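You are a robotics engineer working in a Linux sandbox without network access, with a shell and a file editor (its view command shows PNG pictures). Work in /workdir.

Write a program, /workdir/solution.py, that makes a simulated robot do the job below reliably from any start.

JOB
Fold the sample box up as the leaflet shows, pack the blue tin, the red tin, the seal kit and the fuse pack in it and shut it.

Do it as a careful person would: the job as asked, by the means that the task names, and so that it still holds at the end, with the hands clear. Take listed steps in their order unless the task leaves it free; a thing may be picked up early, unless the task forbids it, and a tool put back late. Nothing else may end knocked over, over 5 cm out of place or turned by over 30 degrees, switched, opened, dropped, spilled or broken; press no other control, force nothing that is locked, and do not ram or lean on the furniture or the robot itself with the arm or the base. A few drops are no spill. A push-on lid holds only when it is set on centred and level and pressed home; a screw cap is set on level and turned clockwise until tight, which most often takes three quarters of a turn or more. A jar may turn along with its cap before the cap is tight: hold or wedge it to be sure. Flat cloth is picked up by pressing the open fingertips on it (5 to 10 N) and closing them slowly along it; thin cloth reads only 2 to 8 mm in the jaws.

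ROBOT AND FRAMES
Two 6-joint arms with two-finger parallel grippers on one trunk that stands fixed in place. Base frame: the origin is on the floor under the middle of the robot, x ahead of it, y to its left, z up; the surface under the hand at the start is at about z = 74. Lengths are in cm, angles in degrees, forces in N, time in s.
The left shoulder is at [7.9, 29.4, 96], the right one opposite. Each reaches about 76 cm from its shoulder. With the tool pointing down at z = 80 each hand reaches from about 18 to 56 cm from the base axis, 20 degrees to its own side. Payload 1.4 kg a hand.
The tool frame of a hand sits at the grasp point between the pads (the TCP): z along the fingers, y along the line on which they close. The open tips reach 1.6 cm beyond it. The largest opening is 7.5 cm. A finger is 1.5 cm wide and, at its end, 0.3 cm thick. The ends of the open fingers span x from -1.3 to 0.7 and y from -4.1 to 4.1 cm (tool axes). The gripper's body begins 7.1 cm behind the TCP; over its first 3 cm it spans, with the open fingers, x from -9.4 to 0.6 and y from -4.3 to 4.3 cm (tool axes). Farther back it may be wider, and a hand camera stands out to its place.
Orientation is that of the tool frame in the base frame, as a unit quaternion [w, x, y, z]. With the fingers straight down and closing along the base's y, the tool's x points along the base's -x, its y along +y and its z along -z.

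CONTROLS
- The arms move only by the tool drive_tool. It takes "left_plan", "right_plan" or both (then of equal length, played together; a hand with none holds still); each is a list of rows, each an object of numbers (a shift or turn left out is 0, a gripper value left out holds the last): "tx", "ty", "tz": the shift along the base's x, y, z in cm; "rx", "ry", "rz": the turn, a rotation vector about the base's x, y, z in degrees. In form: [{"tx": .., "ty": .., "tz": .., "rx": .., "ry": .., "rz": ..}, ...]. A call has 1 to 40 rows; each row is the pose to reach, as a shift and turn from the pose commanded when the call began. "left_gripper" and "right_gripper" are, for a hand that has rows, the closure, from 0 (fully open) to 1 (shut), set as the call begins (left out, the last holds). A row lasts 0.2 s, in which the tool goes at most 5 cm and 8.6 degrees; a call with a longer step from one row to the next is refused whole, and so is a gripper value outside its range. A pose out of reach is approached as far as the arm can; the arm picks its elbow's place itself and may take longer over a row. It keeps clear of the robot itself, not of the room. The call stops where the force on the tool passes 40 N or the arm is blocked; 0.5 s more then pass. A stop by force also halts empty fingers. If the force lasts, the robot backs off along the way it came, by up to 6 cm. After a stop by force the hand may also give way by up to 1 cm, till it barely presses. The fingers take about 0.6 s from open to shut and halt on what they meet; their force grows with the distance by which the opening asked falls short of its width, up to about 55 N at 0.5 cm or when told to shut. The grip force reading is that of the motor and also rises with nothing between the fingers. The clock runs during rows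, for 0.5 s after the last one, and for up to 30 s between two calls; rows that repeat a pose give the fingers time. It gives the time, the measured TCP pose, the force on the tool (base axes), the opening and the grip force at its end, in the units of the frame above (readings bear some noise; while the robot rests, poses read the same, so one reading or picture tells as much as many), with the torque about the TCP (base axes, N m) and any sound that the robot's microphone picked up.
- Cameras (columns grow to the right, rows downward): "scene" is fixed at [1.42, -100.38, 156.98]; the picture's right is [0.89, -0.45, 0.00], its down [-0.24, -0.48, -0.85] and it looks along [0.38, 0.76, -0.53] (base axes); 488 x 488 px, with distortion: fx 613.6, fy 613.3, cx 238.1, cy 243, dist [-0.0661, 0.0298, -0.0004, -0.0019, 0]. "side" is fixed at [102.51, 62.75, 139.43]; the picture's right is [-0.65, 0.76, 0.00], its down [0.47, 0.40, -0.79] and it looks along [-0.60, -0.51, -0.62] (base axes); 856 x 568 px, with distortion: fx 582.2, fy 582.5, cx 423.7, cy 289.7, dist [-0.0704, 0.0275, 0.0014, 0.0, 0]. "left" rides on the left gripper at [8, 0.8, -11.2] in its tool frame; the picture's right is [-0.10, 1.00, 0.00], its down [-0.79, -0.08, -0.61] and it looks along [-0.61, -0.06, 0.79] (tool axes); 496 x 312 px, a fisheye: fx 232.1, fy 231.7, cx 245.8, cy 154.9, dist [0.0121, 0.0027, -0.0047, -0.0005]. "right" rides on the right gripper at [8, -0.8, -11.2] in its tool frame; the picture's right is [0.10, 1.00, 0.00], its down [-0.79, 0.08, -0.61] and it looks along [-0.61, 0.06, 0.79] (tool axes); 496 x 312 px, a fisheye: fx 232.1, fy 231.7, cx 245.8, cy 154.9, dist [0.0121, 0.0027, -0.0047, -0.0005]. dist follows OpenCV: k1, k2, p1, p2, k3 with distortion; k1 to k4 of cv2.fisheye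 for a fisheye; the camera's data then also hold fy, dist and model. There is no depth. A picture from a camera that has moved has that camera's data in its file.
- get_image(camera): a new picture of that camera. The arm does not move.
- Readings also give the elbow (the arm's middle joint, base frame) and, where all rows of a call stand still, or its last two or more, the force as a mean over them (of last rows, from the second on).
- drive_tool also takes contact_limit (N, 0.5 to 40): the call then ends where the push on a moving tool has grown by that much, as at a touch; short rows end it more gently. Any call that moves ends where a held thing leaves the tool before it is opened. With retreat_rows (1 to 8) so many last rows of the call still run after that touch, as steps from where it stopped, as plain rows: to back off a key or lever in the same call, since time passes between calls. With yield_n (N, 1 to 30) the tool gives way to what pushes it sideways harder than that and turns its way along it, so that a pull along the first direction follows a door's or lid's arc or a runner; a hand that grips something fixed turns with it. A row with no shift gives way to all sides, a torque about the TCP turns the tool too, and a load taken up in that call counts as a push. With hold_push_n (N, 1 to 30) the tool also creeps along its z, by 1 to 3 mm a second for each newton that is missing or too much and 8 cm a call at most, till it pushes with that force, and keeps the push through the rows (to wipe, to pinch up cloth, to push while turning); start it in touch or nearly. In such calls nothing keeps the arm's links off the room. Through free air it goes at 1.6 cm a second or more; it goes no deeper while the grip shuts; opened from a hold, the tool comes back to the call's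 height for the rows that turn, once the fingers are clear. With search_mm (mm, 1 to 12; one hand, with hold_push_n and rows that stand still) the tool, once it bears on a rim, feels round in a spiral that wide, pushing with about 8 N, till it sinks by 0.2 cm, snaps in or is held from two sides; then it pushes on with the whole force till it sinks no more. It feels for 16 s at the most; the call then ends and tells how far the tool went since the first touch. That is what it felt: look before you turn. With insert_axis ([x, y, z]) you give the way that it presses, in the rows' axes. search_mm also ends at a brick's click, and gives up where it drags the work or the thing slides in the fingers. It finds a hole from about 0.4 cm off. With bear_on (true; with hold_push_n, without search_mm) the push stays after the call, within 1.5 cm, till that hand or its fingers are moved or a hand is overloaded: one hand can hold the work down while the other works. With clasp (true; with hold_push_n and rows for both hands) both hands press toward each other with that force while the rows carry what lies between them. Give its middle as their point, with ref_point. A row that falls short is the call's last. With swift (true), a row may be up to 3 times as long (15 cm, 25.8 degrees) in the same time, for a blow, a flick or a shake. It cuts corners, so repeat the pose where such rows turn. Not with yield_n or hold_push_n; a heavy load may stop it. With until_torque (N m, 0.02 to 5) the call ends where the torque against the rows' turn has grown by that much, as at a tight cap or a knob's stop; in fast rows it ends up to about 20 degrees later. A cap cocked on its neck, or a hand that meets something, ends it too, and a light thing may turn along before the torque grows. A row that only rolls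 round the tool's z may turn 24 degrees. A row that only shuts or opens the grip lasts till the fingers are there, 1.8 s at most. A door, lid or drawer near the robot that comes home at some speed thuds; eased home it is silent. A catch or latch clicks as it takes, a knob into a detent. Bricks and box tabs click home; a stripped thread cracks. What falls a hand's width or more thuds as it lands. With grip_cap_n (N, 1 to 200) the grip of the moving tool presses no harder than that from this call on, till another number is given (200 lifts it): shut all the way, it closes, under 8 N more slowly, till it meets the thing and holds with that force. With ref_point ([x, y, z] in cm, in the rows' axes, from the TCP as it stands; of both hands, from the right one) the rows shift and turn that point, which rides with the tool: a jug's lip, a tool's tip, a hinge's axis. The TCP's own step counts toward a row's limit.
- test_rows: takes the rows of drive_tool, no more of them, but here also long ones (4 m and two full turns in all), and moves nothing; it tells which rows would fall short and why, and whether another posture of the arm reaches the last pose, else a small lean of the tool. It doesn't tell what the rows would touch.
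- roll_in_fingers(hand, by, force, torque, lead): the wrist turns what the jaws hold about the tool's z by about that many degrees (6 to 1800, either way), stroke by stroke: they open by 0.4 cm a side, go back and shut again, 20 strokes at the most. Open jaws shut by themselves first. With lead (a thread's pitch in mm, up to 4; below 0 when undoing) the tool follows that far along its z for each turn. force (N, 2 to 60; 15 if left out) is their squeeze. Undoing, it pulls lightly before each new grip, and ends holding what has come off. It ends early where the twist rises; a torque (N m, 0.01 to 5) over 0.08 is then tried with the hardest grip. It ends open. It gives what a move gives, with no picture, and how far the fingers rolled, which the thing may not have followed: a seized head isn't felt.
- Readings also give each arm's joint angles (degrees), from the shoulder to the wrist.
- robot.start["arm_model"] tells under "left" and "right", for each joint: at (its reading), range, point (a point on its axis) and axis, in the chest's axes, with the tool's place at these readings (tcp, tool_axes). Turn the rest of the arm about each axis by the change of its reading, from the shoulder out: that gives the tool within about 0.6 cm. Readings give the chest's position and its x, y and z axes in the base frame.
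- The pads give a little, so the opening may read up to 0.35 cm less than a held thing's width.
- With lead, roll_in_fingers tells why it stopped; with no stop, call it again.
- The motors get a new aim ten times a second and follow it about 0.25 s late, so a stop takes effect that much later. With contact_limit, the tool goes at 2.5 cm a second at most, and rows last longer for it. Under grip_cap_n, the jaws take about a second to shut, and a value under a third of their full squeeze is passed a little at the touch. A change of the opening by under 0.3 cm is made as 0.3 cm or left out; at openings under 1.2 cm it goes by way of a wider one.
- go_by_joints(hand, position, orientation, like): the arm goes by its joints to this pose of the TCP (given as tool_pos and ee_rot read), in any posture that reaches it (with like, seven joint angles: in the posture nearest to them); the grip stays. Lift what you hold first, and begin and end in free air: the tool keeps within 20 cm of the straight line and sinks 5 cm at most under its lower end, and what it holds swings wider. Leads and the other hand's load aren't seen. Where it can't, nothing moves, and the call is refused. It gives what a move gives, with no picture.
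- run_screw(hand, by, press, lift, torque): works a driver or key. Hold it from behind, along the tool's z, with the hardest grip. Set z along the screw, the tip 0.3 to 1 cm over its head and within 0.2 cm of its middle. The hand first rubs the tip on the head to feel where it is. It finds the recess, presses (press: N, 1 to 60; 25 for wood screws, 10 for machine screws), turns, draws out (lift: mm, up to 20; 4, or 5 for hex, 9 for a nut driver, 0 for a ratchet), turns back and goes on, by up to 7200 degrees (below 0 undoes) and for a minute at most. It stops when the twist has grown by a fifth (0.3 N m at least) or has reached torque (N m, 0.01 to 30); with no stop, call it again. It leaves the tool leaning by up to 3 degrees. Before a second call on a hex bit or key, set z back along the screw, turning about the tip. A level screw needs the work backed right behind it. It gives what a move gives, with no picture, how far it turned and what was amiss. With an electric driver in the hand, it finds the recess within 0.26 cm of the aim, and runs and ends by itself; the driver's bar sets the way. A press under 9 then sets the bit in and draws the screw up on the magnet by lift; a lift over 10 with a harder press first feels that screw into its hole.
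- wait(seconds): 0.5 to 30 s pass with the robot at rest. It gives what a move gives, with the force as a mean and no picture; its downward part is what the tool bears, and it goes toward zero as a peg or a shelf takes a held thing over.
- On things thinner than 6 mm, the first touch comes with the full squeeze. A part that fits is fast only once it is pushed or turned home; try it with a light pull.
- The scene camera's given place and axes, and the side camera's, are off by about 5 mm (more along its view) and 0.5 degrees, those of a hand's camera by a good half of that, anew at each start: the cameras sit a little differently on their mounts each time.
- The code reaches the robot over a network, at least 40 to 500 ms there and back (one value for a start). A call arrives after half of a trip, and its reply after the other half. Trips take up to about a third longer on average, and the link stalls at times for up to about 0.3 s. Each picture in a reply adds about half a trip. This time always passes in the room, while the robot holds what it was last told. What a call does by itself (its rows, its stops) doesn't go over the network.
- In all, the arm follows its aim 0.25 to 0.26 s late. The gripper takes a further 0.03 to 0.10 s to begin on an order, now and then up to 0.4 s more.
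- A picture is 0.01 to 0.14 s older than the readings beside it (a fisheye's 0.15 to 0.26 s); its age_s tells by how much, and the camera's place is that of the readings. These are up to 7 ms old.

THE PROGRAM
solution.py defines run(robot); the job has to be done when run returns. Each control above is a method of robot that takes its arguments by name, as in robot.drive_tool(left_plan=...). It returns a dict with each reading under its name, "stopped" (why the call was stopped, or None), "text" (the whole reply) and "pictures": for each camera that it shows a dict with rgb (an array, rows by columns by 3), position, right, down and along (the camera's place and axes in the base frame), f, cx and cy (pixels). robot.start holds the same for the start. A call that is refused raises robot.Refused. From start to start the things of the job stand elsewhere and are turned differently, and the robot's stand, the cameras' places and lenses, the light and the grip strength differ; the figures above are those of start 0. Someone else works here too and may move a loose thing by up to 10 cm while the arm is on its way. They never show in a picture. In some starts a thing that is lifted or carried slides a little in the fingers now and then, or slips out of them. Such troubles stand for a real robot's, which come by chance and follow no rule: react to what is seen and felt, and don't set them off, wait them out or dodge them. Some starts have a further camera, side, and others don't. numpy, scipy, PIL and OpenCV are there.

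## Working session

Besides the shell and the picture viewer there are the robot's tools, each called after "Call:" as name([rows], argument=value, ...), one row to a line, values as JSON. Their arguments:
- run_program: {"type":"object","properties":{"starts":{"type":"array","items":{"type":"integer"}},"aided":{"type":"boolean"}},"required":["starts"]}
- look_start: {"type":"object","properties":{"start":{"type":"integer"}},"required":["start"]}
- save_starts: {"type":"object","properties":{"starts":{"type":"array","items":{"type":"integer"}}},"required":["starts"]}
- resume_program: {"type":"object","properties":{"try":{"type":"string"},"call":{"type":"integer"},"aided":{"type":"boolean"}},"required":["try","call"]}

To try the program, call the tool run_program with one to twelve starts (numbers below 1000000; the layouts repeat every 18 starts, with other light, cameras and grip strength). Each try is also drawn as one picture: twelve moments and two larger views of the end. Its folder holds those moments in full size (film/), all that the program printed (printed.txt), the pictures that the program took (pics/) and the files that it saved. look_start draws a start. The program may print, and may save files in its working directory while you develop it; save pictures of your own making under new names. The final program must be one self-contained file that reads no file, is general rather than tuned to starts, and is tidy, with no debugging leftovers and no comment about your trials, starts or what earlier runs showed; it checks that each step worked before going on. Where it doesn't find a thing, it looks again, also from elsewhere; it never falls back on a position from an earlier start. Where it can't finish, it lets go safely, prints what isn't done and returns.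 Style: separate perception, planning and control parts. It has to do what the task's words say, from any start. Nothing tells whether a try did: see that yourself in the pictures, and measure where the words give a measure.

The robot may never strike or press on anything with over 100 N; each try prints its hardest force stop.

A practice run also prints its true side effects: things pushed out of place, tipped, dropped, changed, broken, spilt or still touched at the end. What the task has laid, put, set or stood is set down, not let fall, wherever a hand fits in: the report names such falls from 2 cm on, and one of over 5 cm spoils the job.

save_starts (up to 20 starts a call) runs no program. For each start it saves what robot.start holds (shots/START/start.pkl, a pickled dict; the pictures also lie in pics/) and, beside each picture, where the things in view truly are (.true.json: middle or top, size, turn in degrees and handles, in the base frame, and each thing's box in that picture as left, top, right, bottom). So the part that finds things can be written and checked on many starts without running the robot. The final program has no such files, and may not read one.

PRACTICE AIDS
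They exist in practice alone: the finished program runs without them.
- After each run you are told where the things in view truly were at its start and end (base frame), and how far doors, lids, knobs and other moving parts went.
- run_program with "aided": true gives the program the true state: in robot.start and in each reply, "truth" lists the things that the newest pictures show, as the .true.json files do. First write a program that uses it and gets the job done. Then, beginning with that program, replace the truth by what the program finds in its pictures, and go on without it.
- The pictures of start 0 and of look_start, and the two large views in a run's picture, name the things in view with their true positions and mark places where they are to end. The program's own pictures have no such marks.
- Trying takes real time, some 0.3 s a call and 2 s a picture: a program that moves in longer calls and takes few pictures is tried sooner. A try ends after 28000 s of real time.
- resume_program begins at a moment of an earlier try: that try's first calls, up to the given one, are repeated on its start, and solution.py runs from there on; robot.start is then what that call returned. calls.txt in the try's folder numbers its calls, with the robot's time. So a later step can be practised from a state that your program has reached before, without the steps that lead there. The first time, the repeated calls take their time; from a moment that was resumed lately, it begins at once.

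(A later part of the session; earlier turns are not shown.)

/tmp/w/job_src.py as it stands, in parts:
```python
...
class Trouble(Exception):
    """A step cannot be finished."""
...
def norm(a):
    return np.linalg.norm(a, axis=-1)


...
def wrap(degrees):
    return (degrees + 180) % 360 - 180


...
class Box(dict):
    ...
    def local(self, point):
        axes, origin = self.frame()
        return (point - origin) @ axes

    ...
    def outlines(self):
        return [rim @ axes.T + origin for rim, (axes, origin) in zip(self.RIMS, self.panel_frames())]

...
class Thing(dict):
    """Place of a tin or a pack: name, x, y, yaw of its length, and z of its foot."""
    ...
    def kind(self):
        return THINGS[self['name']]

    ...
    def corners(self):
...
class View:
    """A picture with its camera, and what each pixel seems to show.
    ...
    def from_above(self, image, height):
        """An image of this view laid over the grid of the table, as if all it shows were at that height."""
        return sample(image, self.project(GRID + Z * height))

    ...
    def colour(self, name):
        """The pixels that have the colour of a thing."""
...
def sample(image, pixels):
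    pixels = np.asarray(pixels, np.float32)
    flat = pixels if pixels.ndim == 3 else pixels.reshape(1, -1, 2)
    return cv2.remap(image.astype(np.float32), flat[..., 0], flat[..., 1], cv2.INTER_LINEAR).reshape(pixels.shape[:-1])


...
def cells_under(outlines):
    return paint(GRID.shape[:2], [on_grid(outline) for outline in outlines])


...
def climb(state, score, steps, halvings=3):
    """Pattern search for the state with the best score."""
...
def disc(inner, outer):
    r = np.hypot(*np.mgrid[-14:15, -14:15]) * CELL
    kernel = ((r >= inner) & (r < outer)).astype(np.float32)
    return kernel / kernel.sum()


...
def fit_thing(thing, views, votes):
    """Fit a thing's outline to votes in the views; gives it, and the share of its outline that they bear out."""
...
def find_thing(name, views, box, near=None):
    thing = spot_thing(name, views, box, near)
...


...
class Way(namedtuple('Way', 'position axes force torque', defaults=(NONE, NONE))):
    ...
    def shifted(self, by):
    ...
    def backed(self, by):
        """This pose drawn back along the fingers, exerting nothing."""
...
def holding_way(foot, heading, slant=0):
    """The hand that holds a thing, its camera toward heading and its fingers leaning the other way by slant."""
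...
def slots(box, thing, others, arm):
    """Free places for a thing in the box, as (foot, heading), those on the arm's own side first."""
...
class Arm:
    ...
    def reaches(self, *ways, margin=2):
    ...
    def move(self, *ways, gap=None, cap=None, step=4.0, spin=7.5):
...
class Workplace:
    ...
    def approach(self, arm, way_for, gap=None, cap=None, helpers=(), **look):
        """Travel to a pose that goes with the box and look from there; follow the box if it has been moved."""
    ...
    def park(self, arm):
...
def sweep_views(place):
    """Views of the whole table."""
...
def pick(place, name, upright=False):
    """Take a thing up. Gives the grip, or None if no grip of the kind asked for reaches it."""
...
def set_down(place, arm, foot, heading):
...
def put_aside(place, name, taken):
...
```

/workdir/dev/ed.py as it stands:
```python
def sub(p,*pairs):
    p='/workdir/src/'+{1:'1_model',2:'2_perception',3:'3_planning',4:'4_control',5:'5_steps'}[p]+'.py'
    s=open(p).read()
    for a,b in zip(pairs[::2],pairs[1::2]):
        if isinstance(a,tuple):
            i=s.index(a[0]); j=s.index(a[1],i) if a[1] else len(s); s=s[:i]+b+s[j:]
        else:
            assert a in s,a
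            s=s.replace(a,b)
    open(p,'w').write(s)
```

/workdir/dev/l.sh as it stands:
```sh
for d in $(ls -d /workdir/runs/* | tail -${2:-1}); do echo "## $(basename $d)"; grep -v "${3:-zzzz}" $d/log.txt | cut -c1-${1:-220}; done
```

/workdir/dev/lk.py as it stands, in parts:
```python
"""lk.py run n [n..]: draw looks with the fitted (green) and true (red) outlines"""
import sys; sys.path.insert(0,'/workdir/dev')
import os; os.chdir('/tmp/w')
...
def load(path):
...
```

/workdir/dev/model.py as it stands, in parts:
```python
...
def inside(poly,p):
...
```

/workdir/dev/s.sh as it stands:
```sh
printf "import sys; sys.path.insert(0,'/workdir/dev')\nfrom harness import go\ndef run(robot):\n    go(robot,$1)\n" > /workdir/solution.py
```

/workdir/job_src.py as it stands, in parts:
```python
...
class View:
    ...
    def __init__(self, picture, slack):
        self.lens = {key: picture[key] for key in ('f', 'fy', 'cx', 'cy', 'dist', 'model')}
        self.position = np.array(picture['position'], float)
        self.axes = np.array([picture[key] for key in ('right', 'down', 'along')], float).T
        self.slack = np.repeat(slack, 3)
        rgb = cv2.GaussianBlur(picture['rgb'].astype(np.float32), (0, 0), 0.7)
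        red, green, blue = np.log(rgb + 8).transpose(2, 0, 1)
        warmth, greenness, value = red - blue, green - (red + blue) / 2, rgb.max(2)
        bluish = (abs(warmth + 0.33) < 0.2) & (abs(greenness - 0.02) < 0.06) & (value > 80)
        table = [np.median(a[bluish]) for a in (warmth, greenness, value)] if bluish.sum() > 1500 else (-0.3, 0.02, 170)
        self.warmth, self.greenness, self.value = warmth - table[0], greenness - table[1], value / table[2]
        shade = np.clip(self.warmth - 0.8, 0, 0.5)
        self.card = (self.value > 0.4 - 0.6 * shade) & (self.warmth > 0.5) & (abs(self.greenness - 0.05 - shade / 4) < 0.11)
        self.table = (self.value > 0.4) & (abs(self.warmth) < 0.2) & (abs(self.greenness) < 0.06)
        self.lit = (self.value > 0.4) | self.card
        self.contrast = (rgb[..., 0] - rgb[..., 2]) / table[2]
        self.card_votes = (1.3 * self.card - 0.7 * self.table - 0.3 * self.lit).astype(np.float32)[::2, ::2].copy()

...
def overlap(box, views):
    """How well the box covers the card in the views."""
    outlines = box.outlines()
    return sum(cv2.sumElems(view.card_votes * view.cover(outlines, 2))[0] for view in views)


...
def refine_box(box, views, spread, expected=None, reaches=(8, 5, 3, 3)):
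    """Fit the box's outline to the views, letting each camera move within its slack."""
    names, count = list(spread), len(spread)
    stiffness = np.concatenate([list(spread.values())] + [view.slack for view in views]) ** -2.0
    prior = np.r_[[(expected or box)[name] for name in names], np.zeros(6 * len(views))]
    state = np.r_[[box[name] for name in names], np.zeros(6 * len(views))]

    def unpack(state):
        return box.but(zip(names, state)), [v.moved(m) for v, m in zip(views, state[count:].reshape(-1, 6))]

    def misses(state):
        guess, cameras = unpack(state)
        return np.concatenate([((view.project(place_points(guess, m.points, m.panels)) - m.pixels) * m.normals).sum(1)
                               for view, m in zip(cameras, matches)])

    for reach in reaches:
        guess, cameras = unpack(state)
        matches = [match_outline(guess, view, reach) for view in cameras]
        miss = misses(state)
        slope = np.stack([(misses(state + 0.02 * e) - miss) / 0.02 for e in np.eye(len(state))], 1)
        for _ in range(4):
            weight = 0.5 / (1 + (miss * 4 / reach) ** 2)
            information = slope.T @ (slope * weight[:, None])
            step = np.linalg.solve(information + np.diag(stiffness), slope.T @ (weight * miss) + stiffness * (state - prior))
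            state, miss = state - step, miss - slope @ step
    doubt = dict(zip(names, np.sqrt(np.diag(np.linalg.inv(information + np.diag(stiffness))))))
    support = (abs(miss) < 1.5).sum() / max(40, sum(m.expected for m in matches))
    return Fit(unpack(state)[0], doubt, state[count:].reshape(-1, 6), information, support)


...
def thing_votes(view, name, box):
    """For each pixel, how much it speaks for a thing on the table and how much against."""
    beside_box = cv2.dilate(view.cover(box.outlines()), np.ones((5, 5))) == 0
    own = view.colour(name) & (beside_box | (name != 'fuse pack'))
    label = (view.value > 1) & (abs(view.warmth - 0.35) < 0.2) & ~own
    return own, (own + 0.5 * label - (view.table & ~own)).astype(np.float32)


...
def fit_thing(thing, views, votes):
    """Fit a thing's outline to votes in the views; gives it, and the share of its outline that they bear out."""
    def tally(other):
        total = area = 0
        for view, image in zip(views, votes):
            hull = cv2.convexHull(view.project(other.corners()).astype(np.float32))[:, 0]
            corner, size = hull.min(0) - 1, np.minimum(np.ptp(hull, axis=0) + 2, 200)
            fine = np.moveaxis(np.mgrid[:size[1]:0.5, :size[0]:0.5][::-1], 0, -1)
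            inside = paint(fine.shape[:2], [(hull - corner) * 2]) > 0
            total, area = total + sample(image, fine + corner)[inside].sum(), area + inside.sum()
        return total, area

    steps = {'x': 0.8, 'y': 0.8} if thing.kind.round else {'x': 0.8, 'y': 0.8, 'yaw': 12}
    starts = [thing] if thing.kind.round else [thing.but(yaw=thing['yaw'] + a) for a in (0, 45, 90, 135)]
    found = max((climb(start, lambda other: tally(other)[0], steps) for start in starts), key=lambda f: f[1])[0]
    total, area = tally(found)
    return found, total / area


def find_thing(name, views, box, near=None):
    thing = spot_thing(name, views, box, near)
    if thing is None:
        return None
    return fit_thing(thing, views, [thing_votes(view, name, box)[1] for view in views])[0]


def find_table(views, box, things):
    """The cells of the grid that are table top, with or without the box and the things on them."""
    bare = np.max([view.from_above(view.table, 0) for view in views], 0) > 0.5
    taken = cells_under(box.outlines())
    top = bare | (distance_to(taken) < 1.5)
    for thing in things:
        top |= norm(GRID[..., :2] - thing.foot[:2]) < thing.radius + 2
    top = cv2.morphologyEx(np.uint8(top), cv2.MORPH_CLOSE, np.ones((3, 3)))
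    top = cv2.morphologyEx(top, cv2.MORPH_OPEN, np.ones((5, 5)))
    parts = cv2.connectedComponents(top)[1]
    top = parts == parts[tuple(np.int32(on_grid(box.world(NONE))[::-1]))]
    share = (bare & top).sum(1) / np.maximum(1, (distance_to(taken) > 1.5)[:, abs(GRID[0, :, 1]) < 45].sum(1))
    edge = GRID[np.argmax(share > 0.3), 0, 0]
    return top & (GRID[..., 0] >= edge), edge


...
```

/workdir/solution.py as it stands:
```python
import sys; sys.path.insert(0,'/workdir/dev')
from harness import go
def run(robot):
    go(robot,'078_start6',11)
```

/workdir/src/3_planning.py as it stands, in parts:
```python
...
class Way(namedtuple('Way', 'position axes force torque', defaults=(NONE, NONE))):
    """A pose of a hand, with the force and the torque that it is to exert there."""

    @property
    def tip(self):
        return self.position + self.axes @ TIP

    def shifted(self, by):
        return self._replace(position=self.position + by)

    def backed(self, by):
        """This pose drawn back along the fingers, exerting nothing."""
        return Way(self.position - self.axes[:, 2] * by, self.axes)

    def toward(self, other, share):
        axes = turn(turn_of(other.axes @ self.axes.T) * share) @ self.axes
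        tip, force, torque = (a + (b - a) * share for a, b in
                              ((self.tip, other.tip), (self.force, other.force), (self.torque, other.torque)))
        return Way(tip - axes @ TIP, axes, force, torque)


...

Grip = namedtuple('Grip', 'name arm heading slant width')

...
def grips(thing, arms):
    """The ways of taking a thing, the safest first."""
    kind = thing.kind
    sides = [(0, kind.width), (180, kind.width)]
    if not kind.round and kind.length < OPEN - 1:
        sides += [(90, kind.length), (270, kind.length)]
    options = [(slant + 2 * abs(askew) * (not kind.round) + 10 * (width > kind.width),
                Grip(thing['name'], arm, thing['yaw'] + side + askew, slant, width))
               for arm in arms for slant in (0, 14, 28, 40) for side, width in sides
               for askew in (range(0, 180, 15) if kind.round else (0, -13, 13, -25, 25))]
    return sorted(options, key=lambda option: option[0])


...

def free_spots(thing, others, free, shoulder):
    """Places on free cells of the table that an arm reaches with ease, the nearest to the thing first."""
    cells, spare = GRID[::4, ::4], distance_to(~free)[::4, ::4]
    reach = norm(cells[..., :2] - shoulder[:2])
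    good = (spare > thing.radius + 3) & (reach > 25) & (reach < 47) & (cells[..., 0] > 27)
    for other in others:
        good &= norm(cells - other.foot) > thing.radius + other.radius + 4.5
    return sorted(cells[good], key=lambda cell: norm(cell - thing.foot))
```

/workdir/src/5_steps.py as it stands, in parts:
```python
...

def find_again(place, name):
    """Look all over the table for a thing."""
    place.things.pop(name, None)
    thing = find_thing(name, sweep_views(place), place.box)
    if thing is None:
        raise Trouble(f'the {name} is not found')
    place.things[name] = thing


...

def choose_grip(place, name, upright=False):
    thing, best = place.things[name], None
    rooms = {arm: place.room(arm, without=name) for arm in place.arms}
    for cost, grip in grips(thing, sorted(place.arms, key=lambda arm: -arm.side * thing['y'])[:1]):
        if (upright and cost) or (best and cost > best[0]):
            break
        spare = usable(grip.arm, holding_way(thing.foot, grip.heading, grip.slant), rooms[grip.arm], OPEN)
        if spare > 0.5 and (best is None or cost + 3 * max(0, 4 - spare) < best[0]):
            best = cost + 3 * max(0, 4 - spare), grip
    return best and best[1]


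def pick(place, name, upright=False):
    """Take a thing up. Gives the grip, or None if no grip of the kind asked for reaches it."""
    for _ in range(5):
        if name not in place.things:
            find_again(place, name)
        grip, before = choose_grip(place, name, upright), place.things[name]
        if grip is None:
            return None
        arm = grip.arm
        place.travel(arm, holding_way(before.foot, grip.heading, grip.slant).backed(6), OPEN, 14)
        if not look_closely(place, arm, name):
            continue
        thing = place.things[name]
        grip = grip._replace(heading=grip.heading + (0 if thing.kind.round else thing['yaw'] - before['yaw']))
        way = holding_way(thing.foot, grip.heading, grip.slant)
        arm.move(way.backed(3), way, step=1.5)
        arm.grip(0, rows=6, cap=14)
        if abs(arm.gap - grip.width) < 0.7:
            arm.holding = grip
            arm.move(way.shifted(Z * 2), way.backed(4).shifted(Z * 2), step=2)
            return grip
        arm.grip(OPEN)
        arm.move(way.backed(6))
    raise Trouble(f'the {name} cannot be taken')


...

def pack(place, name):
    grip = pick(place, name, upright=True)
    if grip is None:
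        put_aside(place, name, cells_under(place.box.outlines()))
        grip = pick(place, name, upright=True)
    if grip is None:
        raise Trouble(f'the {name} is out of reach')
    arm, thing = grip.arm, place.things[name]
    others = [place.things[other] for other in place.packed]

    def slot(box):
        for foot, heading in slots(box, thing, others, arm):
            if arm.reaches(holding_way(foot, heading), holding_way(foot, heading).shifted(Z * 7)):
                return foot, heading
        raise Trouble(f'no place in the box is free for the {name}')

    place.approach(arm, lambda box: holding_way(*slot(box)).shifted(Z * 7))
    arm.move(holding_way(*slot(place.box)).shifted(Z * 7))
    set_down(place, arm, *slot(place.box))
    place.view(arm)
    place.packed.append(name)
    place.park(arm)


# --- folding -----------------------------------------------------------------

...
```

View /tmp/w/a.png

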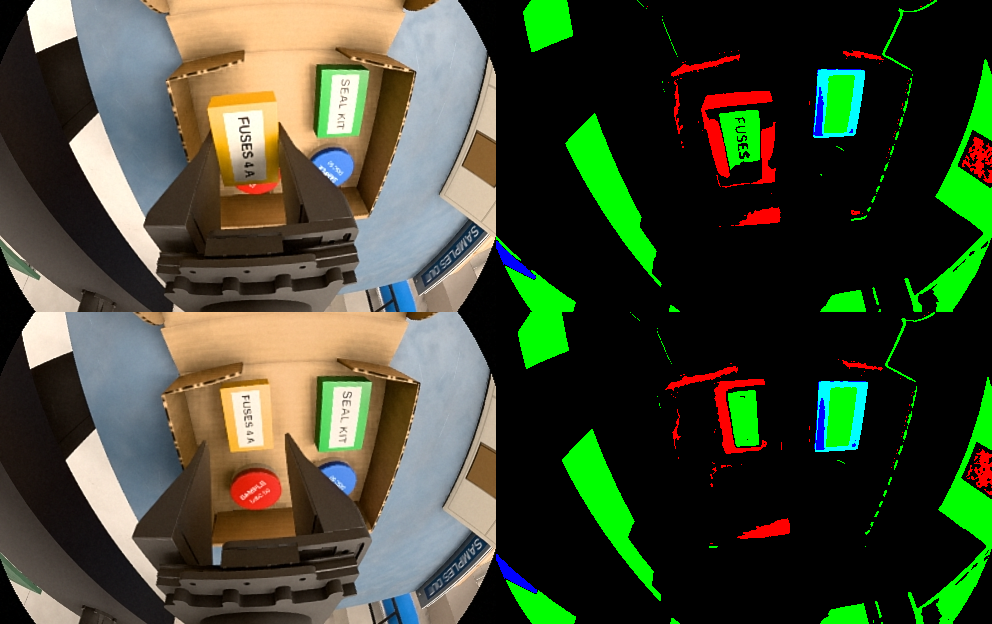

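```bash
cd /workdir; cat > /tmp/e.py <<'E'
import sys; sys.path.insert(0,'/workdir/dev')
from ed import sub
sub(1,'''    @property
    def radius(self):''','''    @property
    def in_tray(self):
        return self['z'] > TABLE

    @property
    def radius(self):''')
sub(2,"        self.contrast =","        self.label = (self.value > 1) & (abs(self.warmth - 0.35) < 0.2)\n        self.contrast =",
'''    label = (view.value > 1) & (abs(view.warmth - 0.35) < 0.2) & ~own
    return own, (own + 0.5 * label - (view.table & ~own)).astype(np.float32)''',
'''    return own, np.where(own, 1, 0.5 * view.label - view.table).astype(np.float32)


def packed_votes(view, name):
    """The same for a thing in the tray, where the fuse pack stands out by its label and its bright rim."""
    own = view.colour(name)
    if name == 'fuse pack':
        coloured = np.any([view.colour(other) for other in THINGS if other != name], 0)
        own = (own & (view.warmth > 0.95) & (view.greenness > 0.12) & (view.value > 1)) | view.label
        own &= cv2.blur(np.float32(coloured), (25, 25)) < 0.1
    return own, np.where(own, 1, 0.5 * view.label - 0.4 * view.card - view.table).astype(np.float32)''',
'''def find_table(''','''def find_packed(name, view, box):
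    """A thing that lies in the tray, or None."""
    own, votes = packed_votes(view, name)
    score = cv2.filter2D(view.from_above(own, CARD + THING_HEIGHT), -1, disc(0, 2.2))
    score *= abs(box.local(GRID)[..., :2]).max(-1) < 8
    cell = np.unravel_index(score.argmax(), score.shape)
    if score[cell] < 0.3:
        return None
    return fit_thing(Thing(name=name, x=GRID[cell][0], y=GRID[cell][1], z=TABLE + CARD, yaw=0.0), [view], [votes])


def find_table(''',
"gives it, and the share of its outline that they bear out.","",
"in the views; \"\"\"","in the views.\"\"\"",
"        total = area = 0\n","        total = 0\n",
"            total, area = total + sample(image, fine + corner)[inside].sum(), area + inside.sum()\n        return total, area","            total += sample(image, fine + corner)[inside].sum()\n        return total",
('''    found = max((climb(start, lambda other: tally''','''def find_thing'''),'''    return max((climb(start, tally, steps) for start in starts), key=lambda found: found[1])[0]


''',"for view in views])[0]","for view in views])")
sub(3,"def free_spots(",'''def lies_well(thing, box):
    """Whether a thing in the tray leaves room for the wings and the flap of the lid."""
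    u, v, _ = box.local(thing.corners()).T
    return abs(u).max() < 8.5 and v.min() > -7.5 and v.max() < 9.5


def free_spots(''',
"Grip = namedtuple('Grip', 'name arm heading slant width')","Grip = namedtuple('Grip', 'name arm heading slant width gap')",
"+ side + askew, slant, width))","+ side + askew, slant, width,\n                     width + 1.3 if thing.in_tray else OPEN))")
sub(5,('def find_again','def choose_grip'),'''def look_into_tray(place, name):
    """Find a thing in the tray from above, or give None."""
    arm = place.back
    place.park(place.front)
    place.approach(arm, lambda box: aim(box, vec(0, 1, 12), -Z, V), OPEN)
    thing = find_packed(name, place.view(arm), place.box)
    place.park(arm)
    return thing


def find_again(place, name):
    """Look for a thing in the tray, if that is made, and all over the table."""
    place.things.pop(name, None)
    thing = place.box['front'] > 80 and look_into_tray(place, name) or find_thing(name, sweep_views(place), place.box)
    if thing is None:
        raise Trouble(f'the {name} is not found')
    place.things[name] = thing


def look_closely(place, arm, name):
    """Find a thing from a hand that hovers over where it was; tells whether it is still there."""
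    before, view = place.things[name], place.view(arm)
    thing = find_packed(name, view, place.box) if before.in_tray else find_thing(name, [view], place.box, near=before)
    if thing is None:
        find_again(place, name)
        return False
    place.things[name] = thing = thing.but(yaw=before['yaw'] + wrap(2 * (thing['yaw'] - before['yaw'])) / 2)
    return norm(thing.foot - before.foot) < 2 and (thing.kind.round or abs(thing['yaw'] - before['yaw']) < 15)


''',"rooms[grip.arm], OPEN)","rooms[grip.arm], grip.gap)",".backed(6), OPEN, 14)",".backed(6), OPEN, 14)",
"        arm.move(way.backed(3), way, step=1.5)\n        arm.grip(0, rows=6, cap=14)","        arm.move(way.backed(3), way, gap=grip.gap, step=1.5)\n        arm.grip(0, rows=6, cap=14)",
"        arm.grip(OPEN)\n        arm.move(way.backed(6))","        arm.grip(grip.gap)\n        arm.move(way.backed(6))",
("def pack(","# --- folding"),'''def lay_in_tray(place, arm):
    thing = place.things[arm.holding.name]
    others = [place.things[name] for name in place.packed]

    def slot(box):
        for foot, heading in slots(box, thing, others, arm):
            if arm.reaches(holding_way(foot, heading), holding_way(foot, heading).shifted(Z * 7)):
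                return foot, heading
        raise Trouble(f'no place in the box is free for the {arm.holding.name}')

    place.approach(arm, lambda box: holding_way(*slot(box)).shifted(Z * 7))
    arm.move(holding_way(*slot(place.box)).shifted(Z * 7))
    set_down(place, arm, *slot(place.box))


def pack(place, name):
    for _ in range(3):
        grip = pick(place, name, upright=True)
        if grip is None and place.things[name].in_tray:
            break
        if grip is None:
            put_aside(place, name, cells_under(place.box.outlines()))
            continue
        lay_in_tray(place, grip.arm)
        look_closely(place, grip.arm, name)
        place.park(grip.arm)
        if place.things[name].in_tray and lies_well(place.things[name], place.box):
            break
    if not place.things[name].in_tray:
        raise Trouble(f'the {name} does not lie in the box')
    place.packed.append(name)


''')
E
python3 /tmp/e.py; cat > /tmp/w/t8.py <<'E'
import sys,json; sys.path.insert(0,'/workdir/dev')
from lk import *
from PIL import Image
def pic(p):
    j=json.load(open(p[:-4]+'.json')); j['rgb']=np.array(Image.open(p).convert('RGB')); return j
box=pickle.load(open('/workdir/runs/081_start6/ck18.pkl','rb'))[0].box
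for n in ('500_right','520_right','541_left','562_left'):
    v=View(pic(f'/workdir/runs/081_start6/pics/{n}.png'),(1,1))
    print(n,[(k,t and (box.local(t.foot)[:2].round(1).tolist(),round(t['yaw']),bool(lies_well(t,box)))) for k in THINGS for t in [find_packed(k,v,box)]])
E
python3 /tmp/w/t8.py; sh dev/s.sh "retry=3"
```

```text
500_right [('blue tin', ([5.0, -1.6], 0, True)), ('red tin', None), ('seal kit', None), ('fuse pack', None)]
520_right [('blue tin', ([4.8, -1.4], 0, True)), ('red tin', ([-3.8, -1.6], 0, True)), ('seal kit', None), ('fuse pack', None)]
541_left [('blue tin', ([4.6, -3.8], 0, True)), ('red tin', None), ('seal kit', ([4.5, 4.8], 93, True)), ('fuse pack', None)]
562_left [('blue tin', ([4.8, 0.8], 0, True)), ('red tin', ([-4.0, -4.1], 0, True)), ('seal kit', ([4.3, 4.9], 93, True)), ('fuse pack', ([-4.4, 4.9], -84, True))]
```

Call:
run_program(starts=[0,4,2,8], aided=true)

```text
start 0: the program ran to its end; ended at 623 s after 423 calls; force stops 1, the hardest at 40 N; side effects: none; picture: runs/082_start0/film.png
truly, at the start (base frame, cm): sample box middle [46.0, 0.4, 74.1], turned 6.0 degrees; blue tin middle [54.4, -24.9, 74.9], turned -44.0 degrees; sample box inside top [46.0, 0.5, 74.3], turned 6.0 degrees; red tin middle [54.4, -38.9, 74.9], turned 2.0 degrees; seal kit middle [34.7, 40.5, 74.9], turned 44.0 degrees; fuse pack middle [63.2, 46.7, 74.9], turned -28.0 degrees; sample box left front ear middle [35.1, -12.5, 74.1], turned to -0.0 degrees (shut 90.0, open 0.0); sample box left lid wing middle [32.7, 22.2, 74.1], turned to 0.0 degrees (shut 90.0, open 0.0); sample box left side middle [34.0, -0.8, 74.1], turned to 0.0 degrees (shut 90.0, open 0.0); sample box left back ear middle [32.8, 10.7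, 74.1], turned to 0.0 degrees (shut 90.0, open 0.0); sample box lid middle [43.8, 23.0, 74.1], turned to 0.0 degrees (shut 90.0, open 0.0); sample box back wall middle [44.9, 11.9, 74.1], turned to -0.0 degrees (shut 90.0, open 0.0); sample box front wall middle [47.2, -11.2, 74.1], turned to -0.0 degrees (shut 90.0, open 0.0); sample box wall top middle [47.4, -14.0, 74.1], turned to -0.0 degrees (shut 90.0, open 0.0); sample box lid flap middle [42.7, 33.6, 74.1], turned to 0.0 degrees (shut 90.0, open 0.0); sample box inner wall middle [47.7, -16.7, 74.1], turned to 0.0 degrees (shut 90.0, open 0.0)
truly, at the end (base frame, cm): sample box middle [38.7, -3.8, 74.2], turned 1.0 degrees; blue tin middle [54.5, -25.0, 74.9], turned -44.0 degrees; sample box inside top [38.7, -3.6, 74.3], turned 1.0 degrees; red tin middle [54.4, -38.9, 74.9], turned 2.0 degrees; seal kit middle [34.1, 44.3, 74.9], turned 51.0 degrees; fuse pack middle [63.2, 46.7, 74.9], turned -28.0 degrees; sample box lid flap middle [38.4, 29.6, 74.2], turned to 0.0 degrees (shut 90.0, open 0.0); sample box inner wall middle [38.9, -20.9, 74.2], turned to -0.0 degrees (shut 90.0, open 0.0); sample box left lid wing middle [27.4, 19.2, 74.2], turned to 0.1 degrees (shut 90.0, open 0.0); sample box wall top middle [38.9, -18.2, 74.2], turned to -0.0 degrees (shut 90.0, open 0.0); sample box left front ear middle [27.5, -14.8, 76.8], turned to -44.4 degrees (shut 90.0, open 0.0); sample box lid middle [38.5, 18.9, 74.2], turned to -0.0 degrees (shut 90.0, open 0.0); sample box front wall middle [38.9, -15.4, 74.2], turned to 0.0 degrees (shut 90.0, open 0.0); sample box right lid wing middle [49.6, 19.4, 74.2], turned to 0.1 degrees (shut 90.0, open 0.0); sample box right front ear middle [51.0, -15.4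, 74.2], turned to 0.0 degrees (shut 90.0, open 0.0); sample box left back ear middle [27.3, 6.9, 76.8], turned to -44.4 degrees (shut 90.0, open 0.0)
truly, parts that move: sample box left front ear turns from 90 (shut) to 0 (open) degrees: -0 at the start, -78.9 to -0 on the way, -44.4 at the end; sample box left lid wing turns from 90 (shut) to 0 (open) degrees: 0 at the start, 0 to 0.1 on the way, 0.1 at the end; sample box left side turns from 90 (shut) to 0 (open) degrees: 0 at the start, 0 to 162 on the way, 96.5 at the end; sample box left back ear turns from 90 (shut) to 0 (open) degrees: 0 at the start, -78.9 to 0 on the way, -44.4 at the end; sample box lid turns from 90 (shut) to 0 (open) degrees: 0 at the start, -0.1 to 0 on the way, -0 at the end; sample box back wall turns from 90 (shut) to 0 (open) degrees: -0 at the start, -0 to 0.1 on the way, 0 at the end; sample box front wall turns from 90 (shut) to 0 (open) degrees: -0 at the start, -0 to 0.1 on the way, 0 at the end; sample box wall top turns from 90 (shut) to 0 (open) degrees: -0 at the start, -0 to -0 on the way, -0 at the end
raise the near side: a move was cut short (stopped in row 3 (right hand): the held thing left the tool; the commanded pose is now the measured one)
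raise the near side: a move was cut short (stopped in row 3 (right hand): the force on the tool passed its limit at 40 N (the readings are from after the stop); the commanded pose is now the measured one)
raise the near side: the near side does not stay up
FAIL raise the near side

start 4: the program ran to its end; ended at 782 s after 496 calls; force stops 0; side effects: none; picture: runs/082_start4/film.png
truly, at the start (base frame, cm): sample box middle [40.9, 2.1, 74.1], turned 169.0 degrees; blue tin middle [56.0, -26.7, 74.9], turned 159.0 degrees; sample box inside top [40.8, 2.0, 74.3], turned 169.0 degrees; red tin middle [28.3, -38.5, 74.9], turned 125.0 degrees; seal kit middle [50.0, 26.9, 74.9], turned 166.0 degrees; fuse pack middle [29.4, 35.8, 74.9], turned 44.0 degrees; sample box right lid wing middle [25.5, -18.3, 74.1], turned to 0.0 degrees (shut 90.0, open 0.0); sample box lid middle [36.5, -20.2, 74.1], turned to 0.0 degrees (shut 90.0, open 0.0); sample box right front ear middle [31.2, 16.0, 74.1], turned to -0.0 degrees (shut 90.0, open 0.0); sample box right back ear middle [26.8, -6.9, 74.1], turned to 0.0 degrees (shut 90.0, open 0.0); sample box back wall middle [38.6, -9.3, 74.1], turned to -0.0 degrees (shut 90.0, open 0.0); sample box right side middle [29.0, 4.5, 74.1], turned to 0.0 degrees (shut 90.0, open 0.0); sample box lid flap middle [34.4, -30.6, 74.1], turned to 0.0 degrees (shut 90.0, open 0.0); sample box front wall middle [43.1, 13.6, 74.1], turned to -0.0 degrees (shut 90.0, open 0.0); sample box wall top middle [43.6, 16.3, 74.1], turned to -0.0 degrees (shut 90.0, open 0.0); sample box inner wall middle [44.2, 19.0, 74.1], turned to 0.0 degrees (shut 90.0, open 0.0)
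truly, at the end (base frame, cm): sample box middle [34.3, 3.9, 74.2], turned -171.0 degrees; blue tin middle [51.8, -35.6, 74.9], turned 148.0 degrees; sample box inside top [34.3, 3.8, 74.3], turned -171.0 degrees; red tin middle [28.3, -38.5, 74.9], turned 125.0 degrees; seal kit middle [50.6, 31.5, 74.9], turned 172.0 degrees; fuse pack middle [29.4, 35.8, 74.9], turned 44.0 degrees; sample box lid flap middle [39.4, -29.0, 74.2], turned to 0.1 degrees (shut 90.0, open 0.0); sample box inner wall middle [31.6, 20.9, 74.2], turned to -0.0 degrees (shut 90.0, open 0.0); sample box right lid wing middle [26.8, -20.6, 74.2], turned to 0.1 degrees (shut 90.0, open 0.0); sample box wall top middle [32.1, 18.2, 74.2], turned to -0.0 degrees (shut 90.0, open 0.0); sample box lid middle [37.8, -18.5, 74.1], turned to 0.0 degrees (shut 90.0, open 0.0); sample box left front ear middle [42.5, 17.1, 76.6], turned to 0.2 degrees (shut 90.0, open 0.0); sample box front wall middle [32.5, 15.4, 74.2], turned to 0.0 degrees (shut 90.0, open 0.0); sample box right front ear middle [21.6, 13.5, 76.6], turned to -27.4 degrees (shut 90.0, open 0.0); sample box left lid wing middle [48.8, -17.1, 74.2], turned to 1.2 degrees (shut 90.0, open 0.0); sample box right back ear middle [25.2, -8.9, 76.6], turned to -27.6 degrees (shut 90.0, open 0.0)
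truly, parts that move: sample box right lid wing turns from 90 (shut) to 0 (open) degrees: 0 at the start, 0 to 0.1 on the way, 0.1 at the end; sample box lid turns from 90 (shut) to 0 (open) degrees: 0 at the start, -0.1 to 0.5 on the way, 0 at the end; sample box right front ear turns from 90 (shut) to 0 (open) degrees: -0 at the start, -59.3 to -0 on the way, -27.4 at the end; sample box right back ear turns from 90 (shut) to 0 (open) degrees: 0 at the start, -59.3 to 0 on the way, -27.6 at the end; sample box back wall turns from 90 (shut) to 0 (open) degrees: -0 at the start, -0.1 to 1.9 on the way, -0 at the end; sample box right side turns from 90 (shut) to 0 (open) degrees: 0 at the start, 0 to 155 on the way, 89.3 at the end; sample box lid flap turns from 90 (shut) to 0 (open) degrees: 0 at the start, 0 to 0.1 on the way, 0.1 at the end; sample box front wall turns from 90 (shut) to 0 (open) degrees: -0 at the start, -0 to 1.1 on the way, 0 at the end
raise the far side: a move was cut short (stopped in row 2 (left hand): the arm was blocked (hand on something outside); the commanded pose is now the measured one)
fold the front ears in: the far front ear is not between the fingers
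fold the front ears in: the far front ear is not between the fingers
fold the front ears in: the far front ear is not between the fingers
FAIL fold the front ears in

start 2: the program ran to its end; ended at 696 s after 424 calls; force stops 0; side effects: none; picture: runs/082_start2/film.png
truly, at the start (base frame, cm): sample box middle [44.0, -8.6, 74.1], turned -5.0 degrees; blue tin middle [42.9, -35.8, 74.9], turned 127.0 degrees; sample box inside top [44.0, -8.4, 74.3], turned -5.0 degrees; red tin middle [52.6, -48.8, 74.9], turned -90.0 degrees; seal kit middle [70.3, 23.3, 74.9], turned 12.0 degrees; fuse pack middle [45.9, 37.9, 74.9], turned 54.0 degrees; sample box left front ear middle [31.0, -19.3, 74.1], turned to -0.0 degrees (shut 90.0, open 0.0); sample box front wall middle [43.0, -20.2, 74.1], turned to -0.0 degrees (shut 90.0, open 0.0); sample box wall top middle [42.8, -22.9, 74.1], turned to -0.0 degrees (shut 90.0, open 0.0); sample box inner wall middle [42.6, -25.7, 74.1], turned to 0.0 degrees (shut 90.0, open 0.0); sample box left side middle [31.9, -7.6, 74.1], turned to 0.0 degrees (shut 90.0, open 0.0); sample box right front ear middle [55.1, -21.3, 74.1], turned to -0.0 degrees (shut 90.0, open 0.0); sample box left back ear middle [32.9, 4.0, 74.1], turned to 0.0 degrees (shut 90.0, open 0.0); sample box right side middle [56.1, -9.6, 74.1], turned to 0.0 degrees (shut 90.0, open 0.0); sample box back wall middle [45.0, 3.0, 74.1], turned to -0.0 degrees (shut 90.0, open 0.0); sample box lid flap middle [46.8, 24.7, 74.1], turned to 0.0 degrees (shut 90.0, open 0.0)
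truly, at the end (base frame, cm): sample box middle [35.1, 0.2, 74.2], turned -5.0 degrees; blue tin middle [42.9, -35.8, 74.9], turned 127.0 degrees; sample box inside top [35.1, 0.4, 74.3], turned -5.0 degrees; red tin middle [52.6, -48.8, 74.9], turned -90.0 degrees; seal kit middle [70.3, 23.3, 74.9], turned 12.0 degrees; fuse pack middle [48.1, 38.7, 74.9], turned 54.0 degrees; sample box lid flap middle [38.0, 33.5, 74.2], turned to 0.9 degrees (shut 90.0, open 0.0); sample box left lid wing middle [26.1, 24.2, 74.2], turned to 0.1 degrees (shut 90.0, open 0.0); sample box lid middle [37.1, 22.9, 74.1], turned to -0.0 degrees (shut 90.0, open 0.0); sample box inner wall middle [34.0, -12.2, 80.8], turned to 32.6 degrees (shut 90.0, open 0.0); sample box wall top middle [34.0, -12.3, 78.1], turned to 14.3 degrees (shut 90.0, open 0.0); sample box right lid wing middle [48.2, 22.2, 74.2], turned to 0.1 degrees (shut 90.0, open 0.0); sample box front wall middle [34.1, -10.5, 76.0], turned to 48.4 degrees (shut 90.0, open 0.0); sample box left back ear middle [28.8, 10.0, 76.8], turned to 83.2 degrees (shut 90.0, open 0.0); sample box back wall middle [36.1, 11.8, 74.2], turned to -0.0 degrees (shut 90.0, open 0.0); sample box right front ear middle [41.3, -9.5, 76.9], turned to 83.7 degrees (shut 90.0, open 0.0)
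truly, parts that move: sample box left front ear turns from 90 (shut) to 0 (open) degrees: -0 at the start, -35.3 to 162.4 on the way, 86.7 at the end; sample box front wall turns from 90 (shut) to 0 (open) degrees: -0 at the start, -0.7 to 90.7 on the way, 48.4 at the end; sample box wall top turns from 90 (shut) to 0 (open) degrees: -0 at the start, -0.3 to 59.6 on the way, 14.3 at the end; sample box inner wall turns from 90 (shut) to 0 (open) degrees: 0 at the start, 0 to 133.6 on the way, 32.6 at the end; sample box left side turns from 90 (shut) to 0 (open) degrees: 0 at the start, 0 to 150.4 on the way, 85.3 at the end; sample box right front ear turns from 90 (shut) to 0 (open) degrees: -0 at the start, -42.2 to 159.9 on the way, 83.7 at the end; sample box left back ear turns from 90 (shut) to 0 (open) degrees: 0 at the start, -35.8 to 161.6 on the way, 83.2 at the end; sample box right side turns from 90 (shut) to 0 (open) degrees: 0 at the start, 0 to 150.4 on the way, 83.3 at the end
roll the front wall over: the inner wall does not lie against the front wall
roll the front wall over: the inner wall does not lie against the front wall
roll the front wall over: the inner wall does not lie against the front wall
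FAIL roll the front wall over

start 8: the program ran to its end; ended at 397 s after 217 calls; force stops 1, the hardest at 40 N; side effects: none; picture: runs/082_start8/film.png
truly, at the start (base frame, cm): sample box middle [36.0, -8.8, 74.1], turned -2.0 degrees; blue tin middle [41.6, -39.4, 74.9], turned -21.0 degrees; sample box inside top [36.0, -8.6, 74.3], turned -2.0 degrees; red tin middle [25.1, -39.5, 74.9], turned -125.0 degrees; seal kit middle [55.2, 25.8, 74.9], turned -145.0 degrees; fuse pack middle [23.4, 33.8, 74.9], turned 161.0 degrees; sample box wall top middle [35.6, -23.2, 74.1], turned to -0.0 degrees (shut 90.0, open 0.0); sample box front wall middle [35.7, -20.4, 74.1], turned to -0.0 degrees (shut 90.0, open 0.0); sample box inner wall middle [35.5, -26.0, 74.1], turned to 0.0 degrees (shut 90.0, open 0.0); sample box left front ear middle [23.6, -20.2, 74.1], turned to -0.0 degrees (shut 90.0, open 0.0); sample box right front ear middle [47.8, -20.9, 74.1], turned to -0.0 degrees (shut 90.0, open 0.0); sample box left side middle [23.9, -8.4, 74.1], turned to 0.0 degrees (shut 90.0, open 0.0); sample box right side middle [48.1, -9.2, 74.1], turned to 0.0 degrees (shut 90.0, open 0.0); sample box lid flap middle [37.1, 24.5, 74.1], turned to 0.0 degrees (shut 90.0, open 0.0); sample box back wall middle [36.4, 2.8, 74.1], turned to -0.0 degrees (shut 90.0, open 0.0); sample box left back ear middle [24.3, 3.1, 74.1], turned to 0.0 degrees (shut 90.0, open 0.0)
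truly, at the end (base frame, cm): sample box middle [41.6, -4.3, 74.2], turned 0.0 degrees; blue tin middle [41.6, -39.4, 74.9], turned -21.0 degrees; sample box inside top [41.6, -4.2, 74.3], turned 0.0 degrees; red tin middle [25.1, -39.5, 74.9], turned -125.0 degrees; seal kit middle [51.5, 38.5, 74.9], turned -129.0 degrees; fuse pack middle [23.4, 33.8, 74.9], turned 161.0 degrees; sample box lid flap middle [41.6, 29.0, 74.2], turned to 0.1 degrees (shut 90.0, open 0.0); sample box inner wall middle [41.6, -21.5, 74.2], turned to -0.0 degrees (shut 90.0, open 0.0); sample box left front ear middle [30.9, -16.1, 76.4], turned to -1.3 degrees (shut 90.0, open 0.0); sample box left lid wing middle [30.5, 18.7, 74.2], turned to 0.8 degrees (shut 90.0, open 0.0); sample box wall top middle [41.6, -18.8, 74.2], turned to -0.0 degrees (shut 90.0, open 0.0); sample box front wall middle [41.6, -16.0, 74.2], turned to 0.0 degrees (shut 90.0, open 0.0); sample box lid middle [41.6, 18.4, 74.1], turned to 0.0 degrees (shut 90.0, open 0.0); sample box right front ear middle [53.7, -16.1, 74.2], turned to 0.1 degrees (shut 90.0, open 0.0); sample box left back ear middle [30.9, 7.3, 76.4], turned to -1.4 degrees (shut 90.0, open 0.0); sample box right lid wing middle [52.7, 18.7, 74.2], turned to 0.1 degrees (shut 90.0, open 0.0)
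truly, parts that move: sample box wall top turns from 90 (shut) to 0 (open) degrees: -0 at the start, -0 to -0 on the way, -0 at the end; sample box front wall turns from 90 (shut) to 0 (open) degrees: -0 at the start, -0 to 1.5 on the way, 0 at the end; sample box inner wall turns from 90 (shut) to 0 (open) degrees: 0 at the start, 0 to 0 on the way, -0 at the end; sample box left front ear turns from 90 (shut) to 0 (open) degrees: -0 at the start, -1.3 to 0.6 on the way, -1.3 at the end; sample box right front ear turns from 90 (shut) to 0 (open) degrees: -0 at the start, -0 to 0.1 on the way, 0.1 at the end; sample box left side turns from 90 (shut) to 0 (open) degrees: 0 at the start, 0 to 124.6 on the way, 67.2 at the end; sample box right side turns from 90 (shut) to 0 (open) degrees: 0 at the start, 0 to 0.1 on the way, 0.1 at the end; sample box lid flap turns from 90 (shut) to 0 (open) degrees: 0 at the start, 0 to 0.1 on the way, 0.1 at the end
raise the near side: a move was cut short (stopped in row 3 (right hand): the held thing left the tool; the commanded pose is now the measured one)
raise the near side: a move was cut short (stopped in row 3 (right hand): the force on the tool passed its limit at 40 N (the readings are from after the stop); the commanded pose is now the measured one)
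raise the near side: a move was cut short (stopped in row 3 (right hand): the held thing left the tool; the commanded pose is now the measured one)
FAIL raise the near side
```

```bash
cd /workdir; sh dev/l.sh 170 4 "^   \| look\|^ close True\|^ set\|^ pick" | sed 's/ (\([0-9]*s\) cpu[0-9]*)/ \1/' | cut -c1-150
```

```text
## 082_start0
 calib [[-0.3 -0.  -0.9  2.   1.6 -1.1]
 [ 0.7 -1.2  0.6 -0.4  0.5  1.5]] [[-0.28, 0.26, 0.13, -0.34, 0.34, -0.14], [0.09, 0.24, 0.48, -0.04, 0.25, 0.02]] misfit 0.71 [5, 5]
== ck1 n48 t61 58s find the box (46.0,0.4,6) 
== ck2 n62 t76 12s find the things (46.0,0.4,6) 
== ck3 n75 t98 17s make room (46.0,0.4,6) 
  TEXT 176 253.4 ['stopped in row 3 (right hand): the held thing left the tool; the commanded pose is now the measured one']
PRINT 176 raise the near side: a move was cut short (stopped in row 3 (right hand): the held thing left the tool; the commanded pose is now the measur
  TEXT 259 368.9 ['stopped in row 3 (right hand): the force on the tool passed its limit at 40 N (the readings are from after the stop); the commanded
PRINT 259 raise the near side: a move was cut short (stopped in row 3 (right hand): the force on the tool passed its limit at 40 N (the readings are f
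PRINT 414 raise the near side: the near side does not stay up (38.7,-3.8,1) ns 96 nfe -44 nbe -44
FAIL 3 raise the near side n 419 Trouble('gave up') (38.7,-3.8,1) ns 96 nfe -44 nbe -44
[]
## 082_start2
 calib [[-0.7 -0.5 -0.2  2.   1.  -1.1]
 [ 0.1 -1.1  0.7 -0.8 -1.2  0.4]] [[0.07, 0.09, -0.21, -0.05, 0.04, -0.09], [-0.14, -0.18, 0.18, 0.28, -0.04, 0.06]] misfit 0.62 [5, 5]
== ck1 n48 t64 58s find the box (44.0,-8.6,-5) 
== ck2 n62 t78 13s find the things (44.0,-8.6,-5) 
== ck3 n75 t106 19s make room (44.0,-8.6,-5) 
== ck4 n143 t217 114s raise the near side (40.4,-4.3,-1) ns 87 nfe -13 nbe -13
== ck5 n226 t356 144s raise the far side (35.4,-2.9,-5) fs 88 ffe -16 fbe -16 ns 87 nfe -13 nbe -13
== ck6 n256 t412 65s fold the front ears in (35.4,-2.9,-5) fs 88 ffe 84 fbe -16 ns 88 nfe 87 nbe -10
== ck7 n284 t466 70s fold the back ears in (35.4,-2.9,-5) fs 88 ffe 84 fbe 84 ns 88 nfe 87 nbe 84
== ck8 n328 t538 89s raise the front wall (35.3,-3.5,-5) front 50 top 6 inner 15 fs 86 ffe 84 fbe 84 ns 87 nfe 87 nbe 84
PRINT 344 roll the front wall over: the inner wall does not lie against the front wall (35.3,-3.5,-5) front 91 top 37 inner 130 fs 90 ffe 90 fbe 84 ns
PRINT 377 roll the front wall over: the inner wall does not lie against the front wall (34.6,-4.6,-5) front 31 top 28 inner 90 flap 1 fs 87 ffe 84 fbe
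PRINT 410 roll the front wall over: the inner wall does not lie against the front wall (34.8,-1.9,-5) front 88 top 1 inner 10 flap 1 fs 83 ffe 89 fbe 
FAIL 8 roll the front wall over n 420 Trouble('gave up') (35.1,0.2,-5) front 48 top 14 inner 33 flap 1 fs 83 ffe 84 fbe 83 ns 85 nfe 87 nbe 83
[]
## 082_start4
 calib [[ 0.  -1.   0.3 -1.1 -1.5 -3. ]
 [-0.7 -1.   0.6  0.3 -0.2  0.6]] [[0.04, 0.25, 0.11, -0.19, 0.11, -0.11], [0.05, 0.12, -0.05, -0.09, 0.1, -0.03]] misfit 0.66 [5, 5]
== ck1 n47 t66 59s find the box (40.9,2.1,169) 
== ck2 n61 t80 13s find the things (40.9,2.1,169) 
== ck3 n91 t136 41s make room (40.9,2.1,169) 
== ck4 n167 t254 121s raise the near side (39.7,4.2,-180) ns 90 nfe -28 nbe -28
  TEXT 216 341.8 ['stopped in row 2 (left hand): the arm was blocked (hand on something outside); the commanded pose is now the measured one']
PRINT 216 raise the far side: a move was cut short (stopped in row 2 (left hand): the arm was blocked (hand on something outside); the commanded pose 
== ck5 n411 t658 422s raise the far side (35.0,3.5,-172) fs 75 ffe -1 fbe -1 fw 1 ns 90 nfe -28 nbe -28
PRINT 425 fold the front ears in: the far front ear is not between the fingers (35.0,3.5,-172) fs 75 ffe 6 fbe -1 fw 1 ns 90 nfe -28 nbe -28
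PRINT 448 fold the front ears in: the far front ear is not between the fingers (34.2,3.4,-170) fs 79 ffe 5 fbe -1 fw 1 ns 90 nfe -27 nbe -28
PRINT 484 fold the front ears in: the far front ear is not between the fingers (34.9,4.0,-172) fs 72 ffe 5 fbe -1 fw 1 ns 89 nfe -27 nbe -28
FAIL 5 fold the front ears in n 492 Trouble('gave up') (34.3,3.9,-171) fs 79 fbe -1 fw 1 ns 89 nfe -27 nbe -28
[]
## 082_start8
 calib [[ 0.1 -0.6 -0.3  0.1  2.2 -0.4]
 [ 0.9 -1.   0.3 -2.2  0.9 -1. ]] [[-0.07, -0.39, 0.04, -0.04, 0.19, -0.12], [-0.12, -0.27, 0.23, 0.15, 0.31, 0.0]] misfit 0.57 [5, 5]
== ck1 n48 t78 66s find the box (36.0,-8.8,-2) 
== ck2 n62 t97 16s find the things (36.0,-8.8,-2) 
== ck3 n77 t132 22s make room (36.0,-8.8,-2) 
  TEXT 125 230.5 ['stopped in row 3 (right hand): the held thing left the tool; the commanded pose is now the measured one']
PRINT 125 raise the near side: a move was cut short (stopped in row 3 (right hand): the held thing left the tool; the commanded pose is now the measur
  TEXT 181 330.1 ['stopped in row 3 (right hand): the force on the tool passed its limit at 40 N (the readings are from after the stop); the commanded
PRINT 181 raise the near side: a move was cut short (stopped in row 3 (right hand): the force on the tool passed its limit at 40 N (the readings are f
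  TEXT 206 379.8 ['stopped in row 3 (right hand): the held thing left the tool; the commanded pose is now the measured one']
PRINT 206 raise the near side: a move was cut short (stopped in row 3 (right hand): the held thing left the tool; the commanded pose is now the measur
FAIL 3 raise the near side n 213 Trouble('gave up') (41.6,-4.3,0) fbe 1 ns 67 nfe -1 nbe -1 nw 1
[]
```

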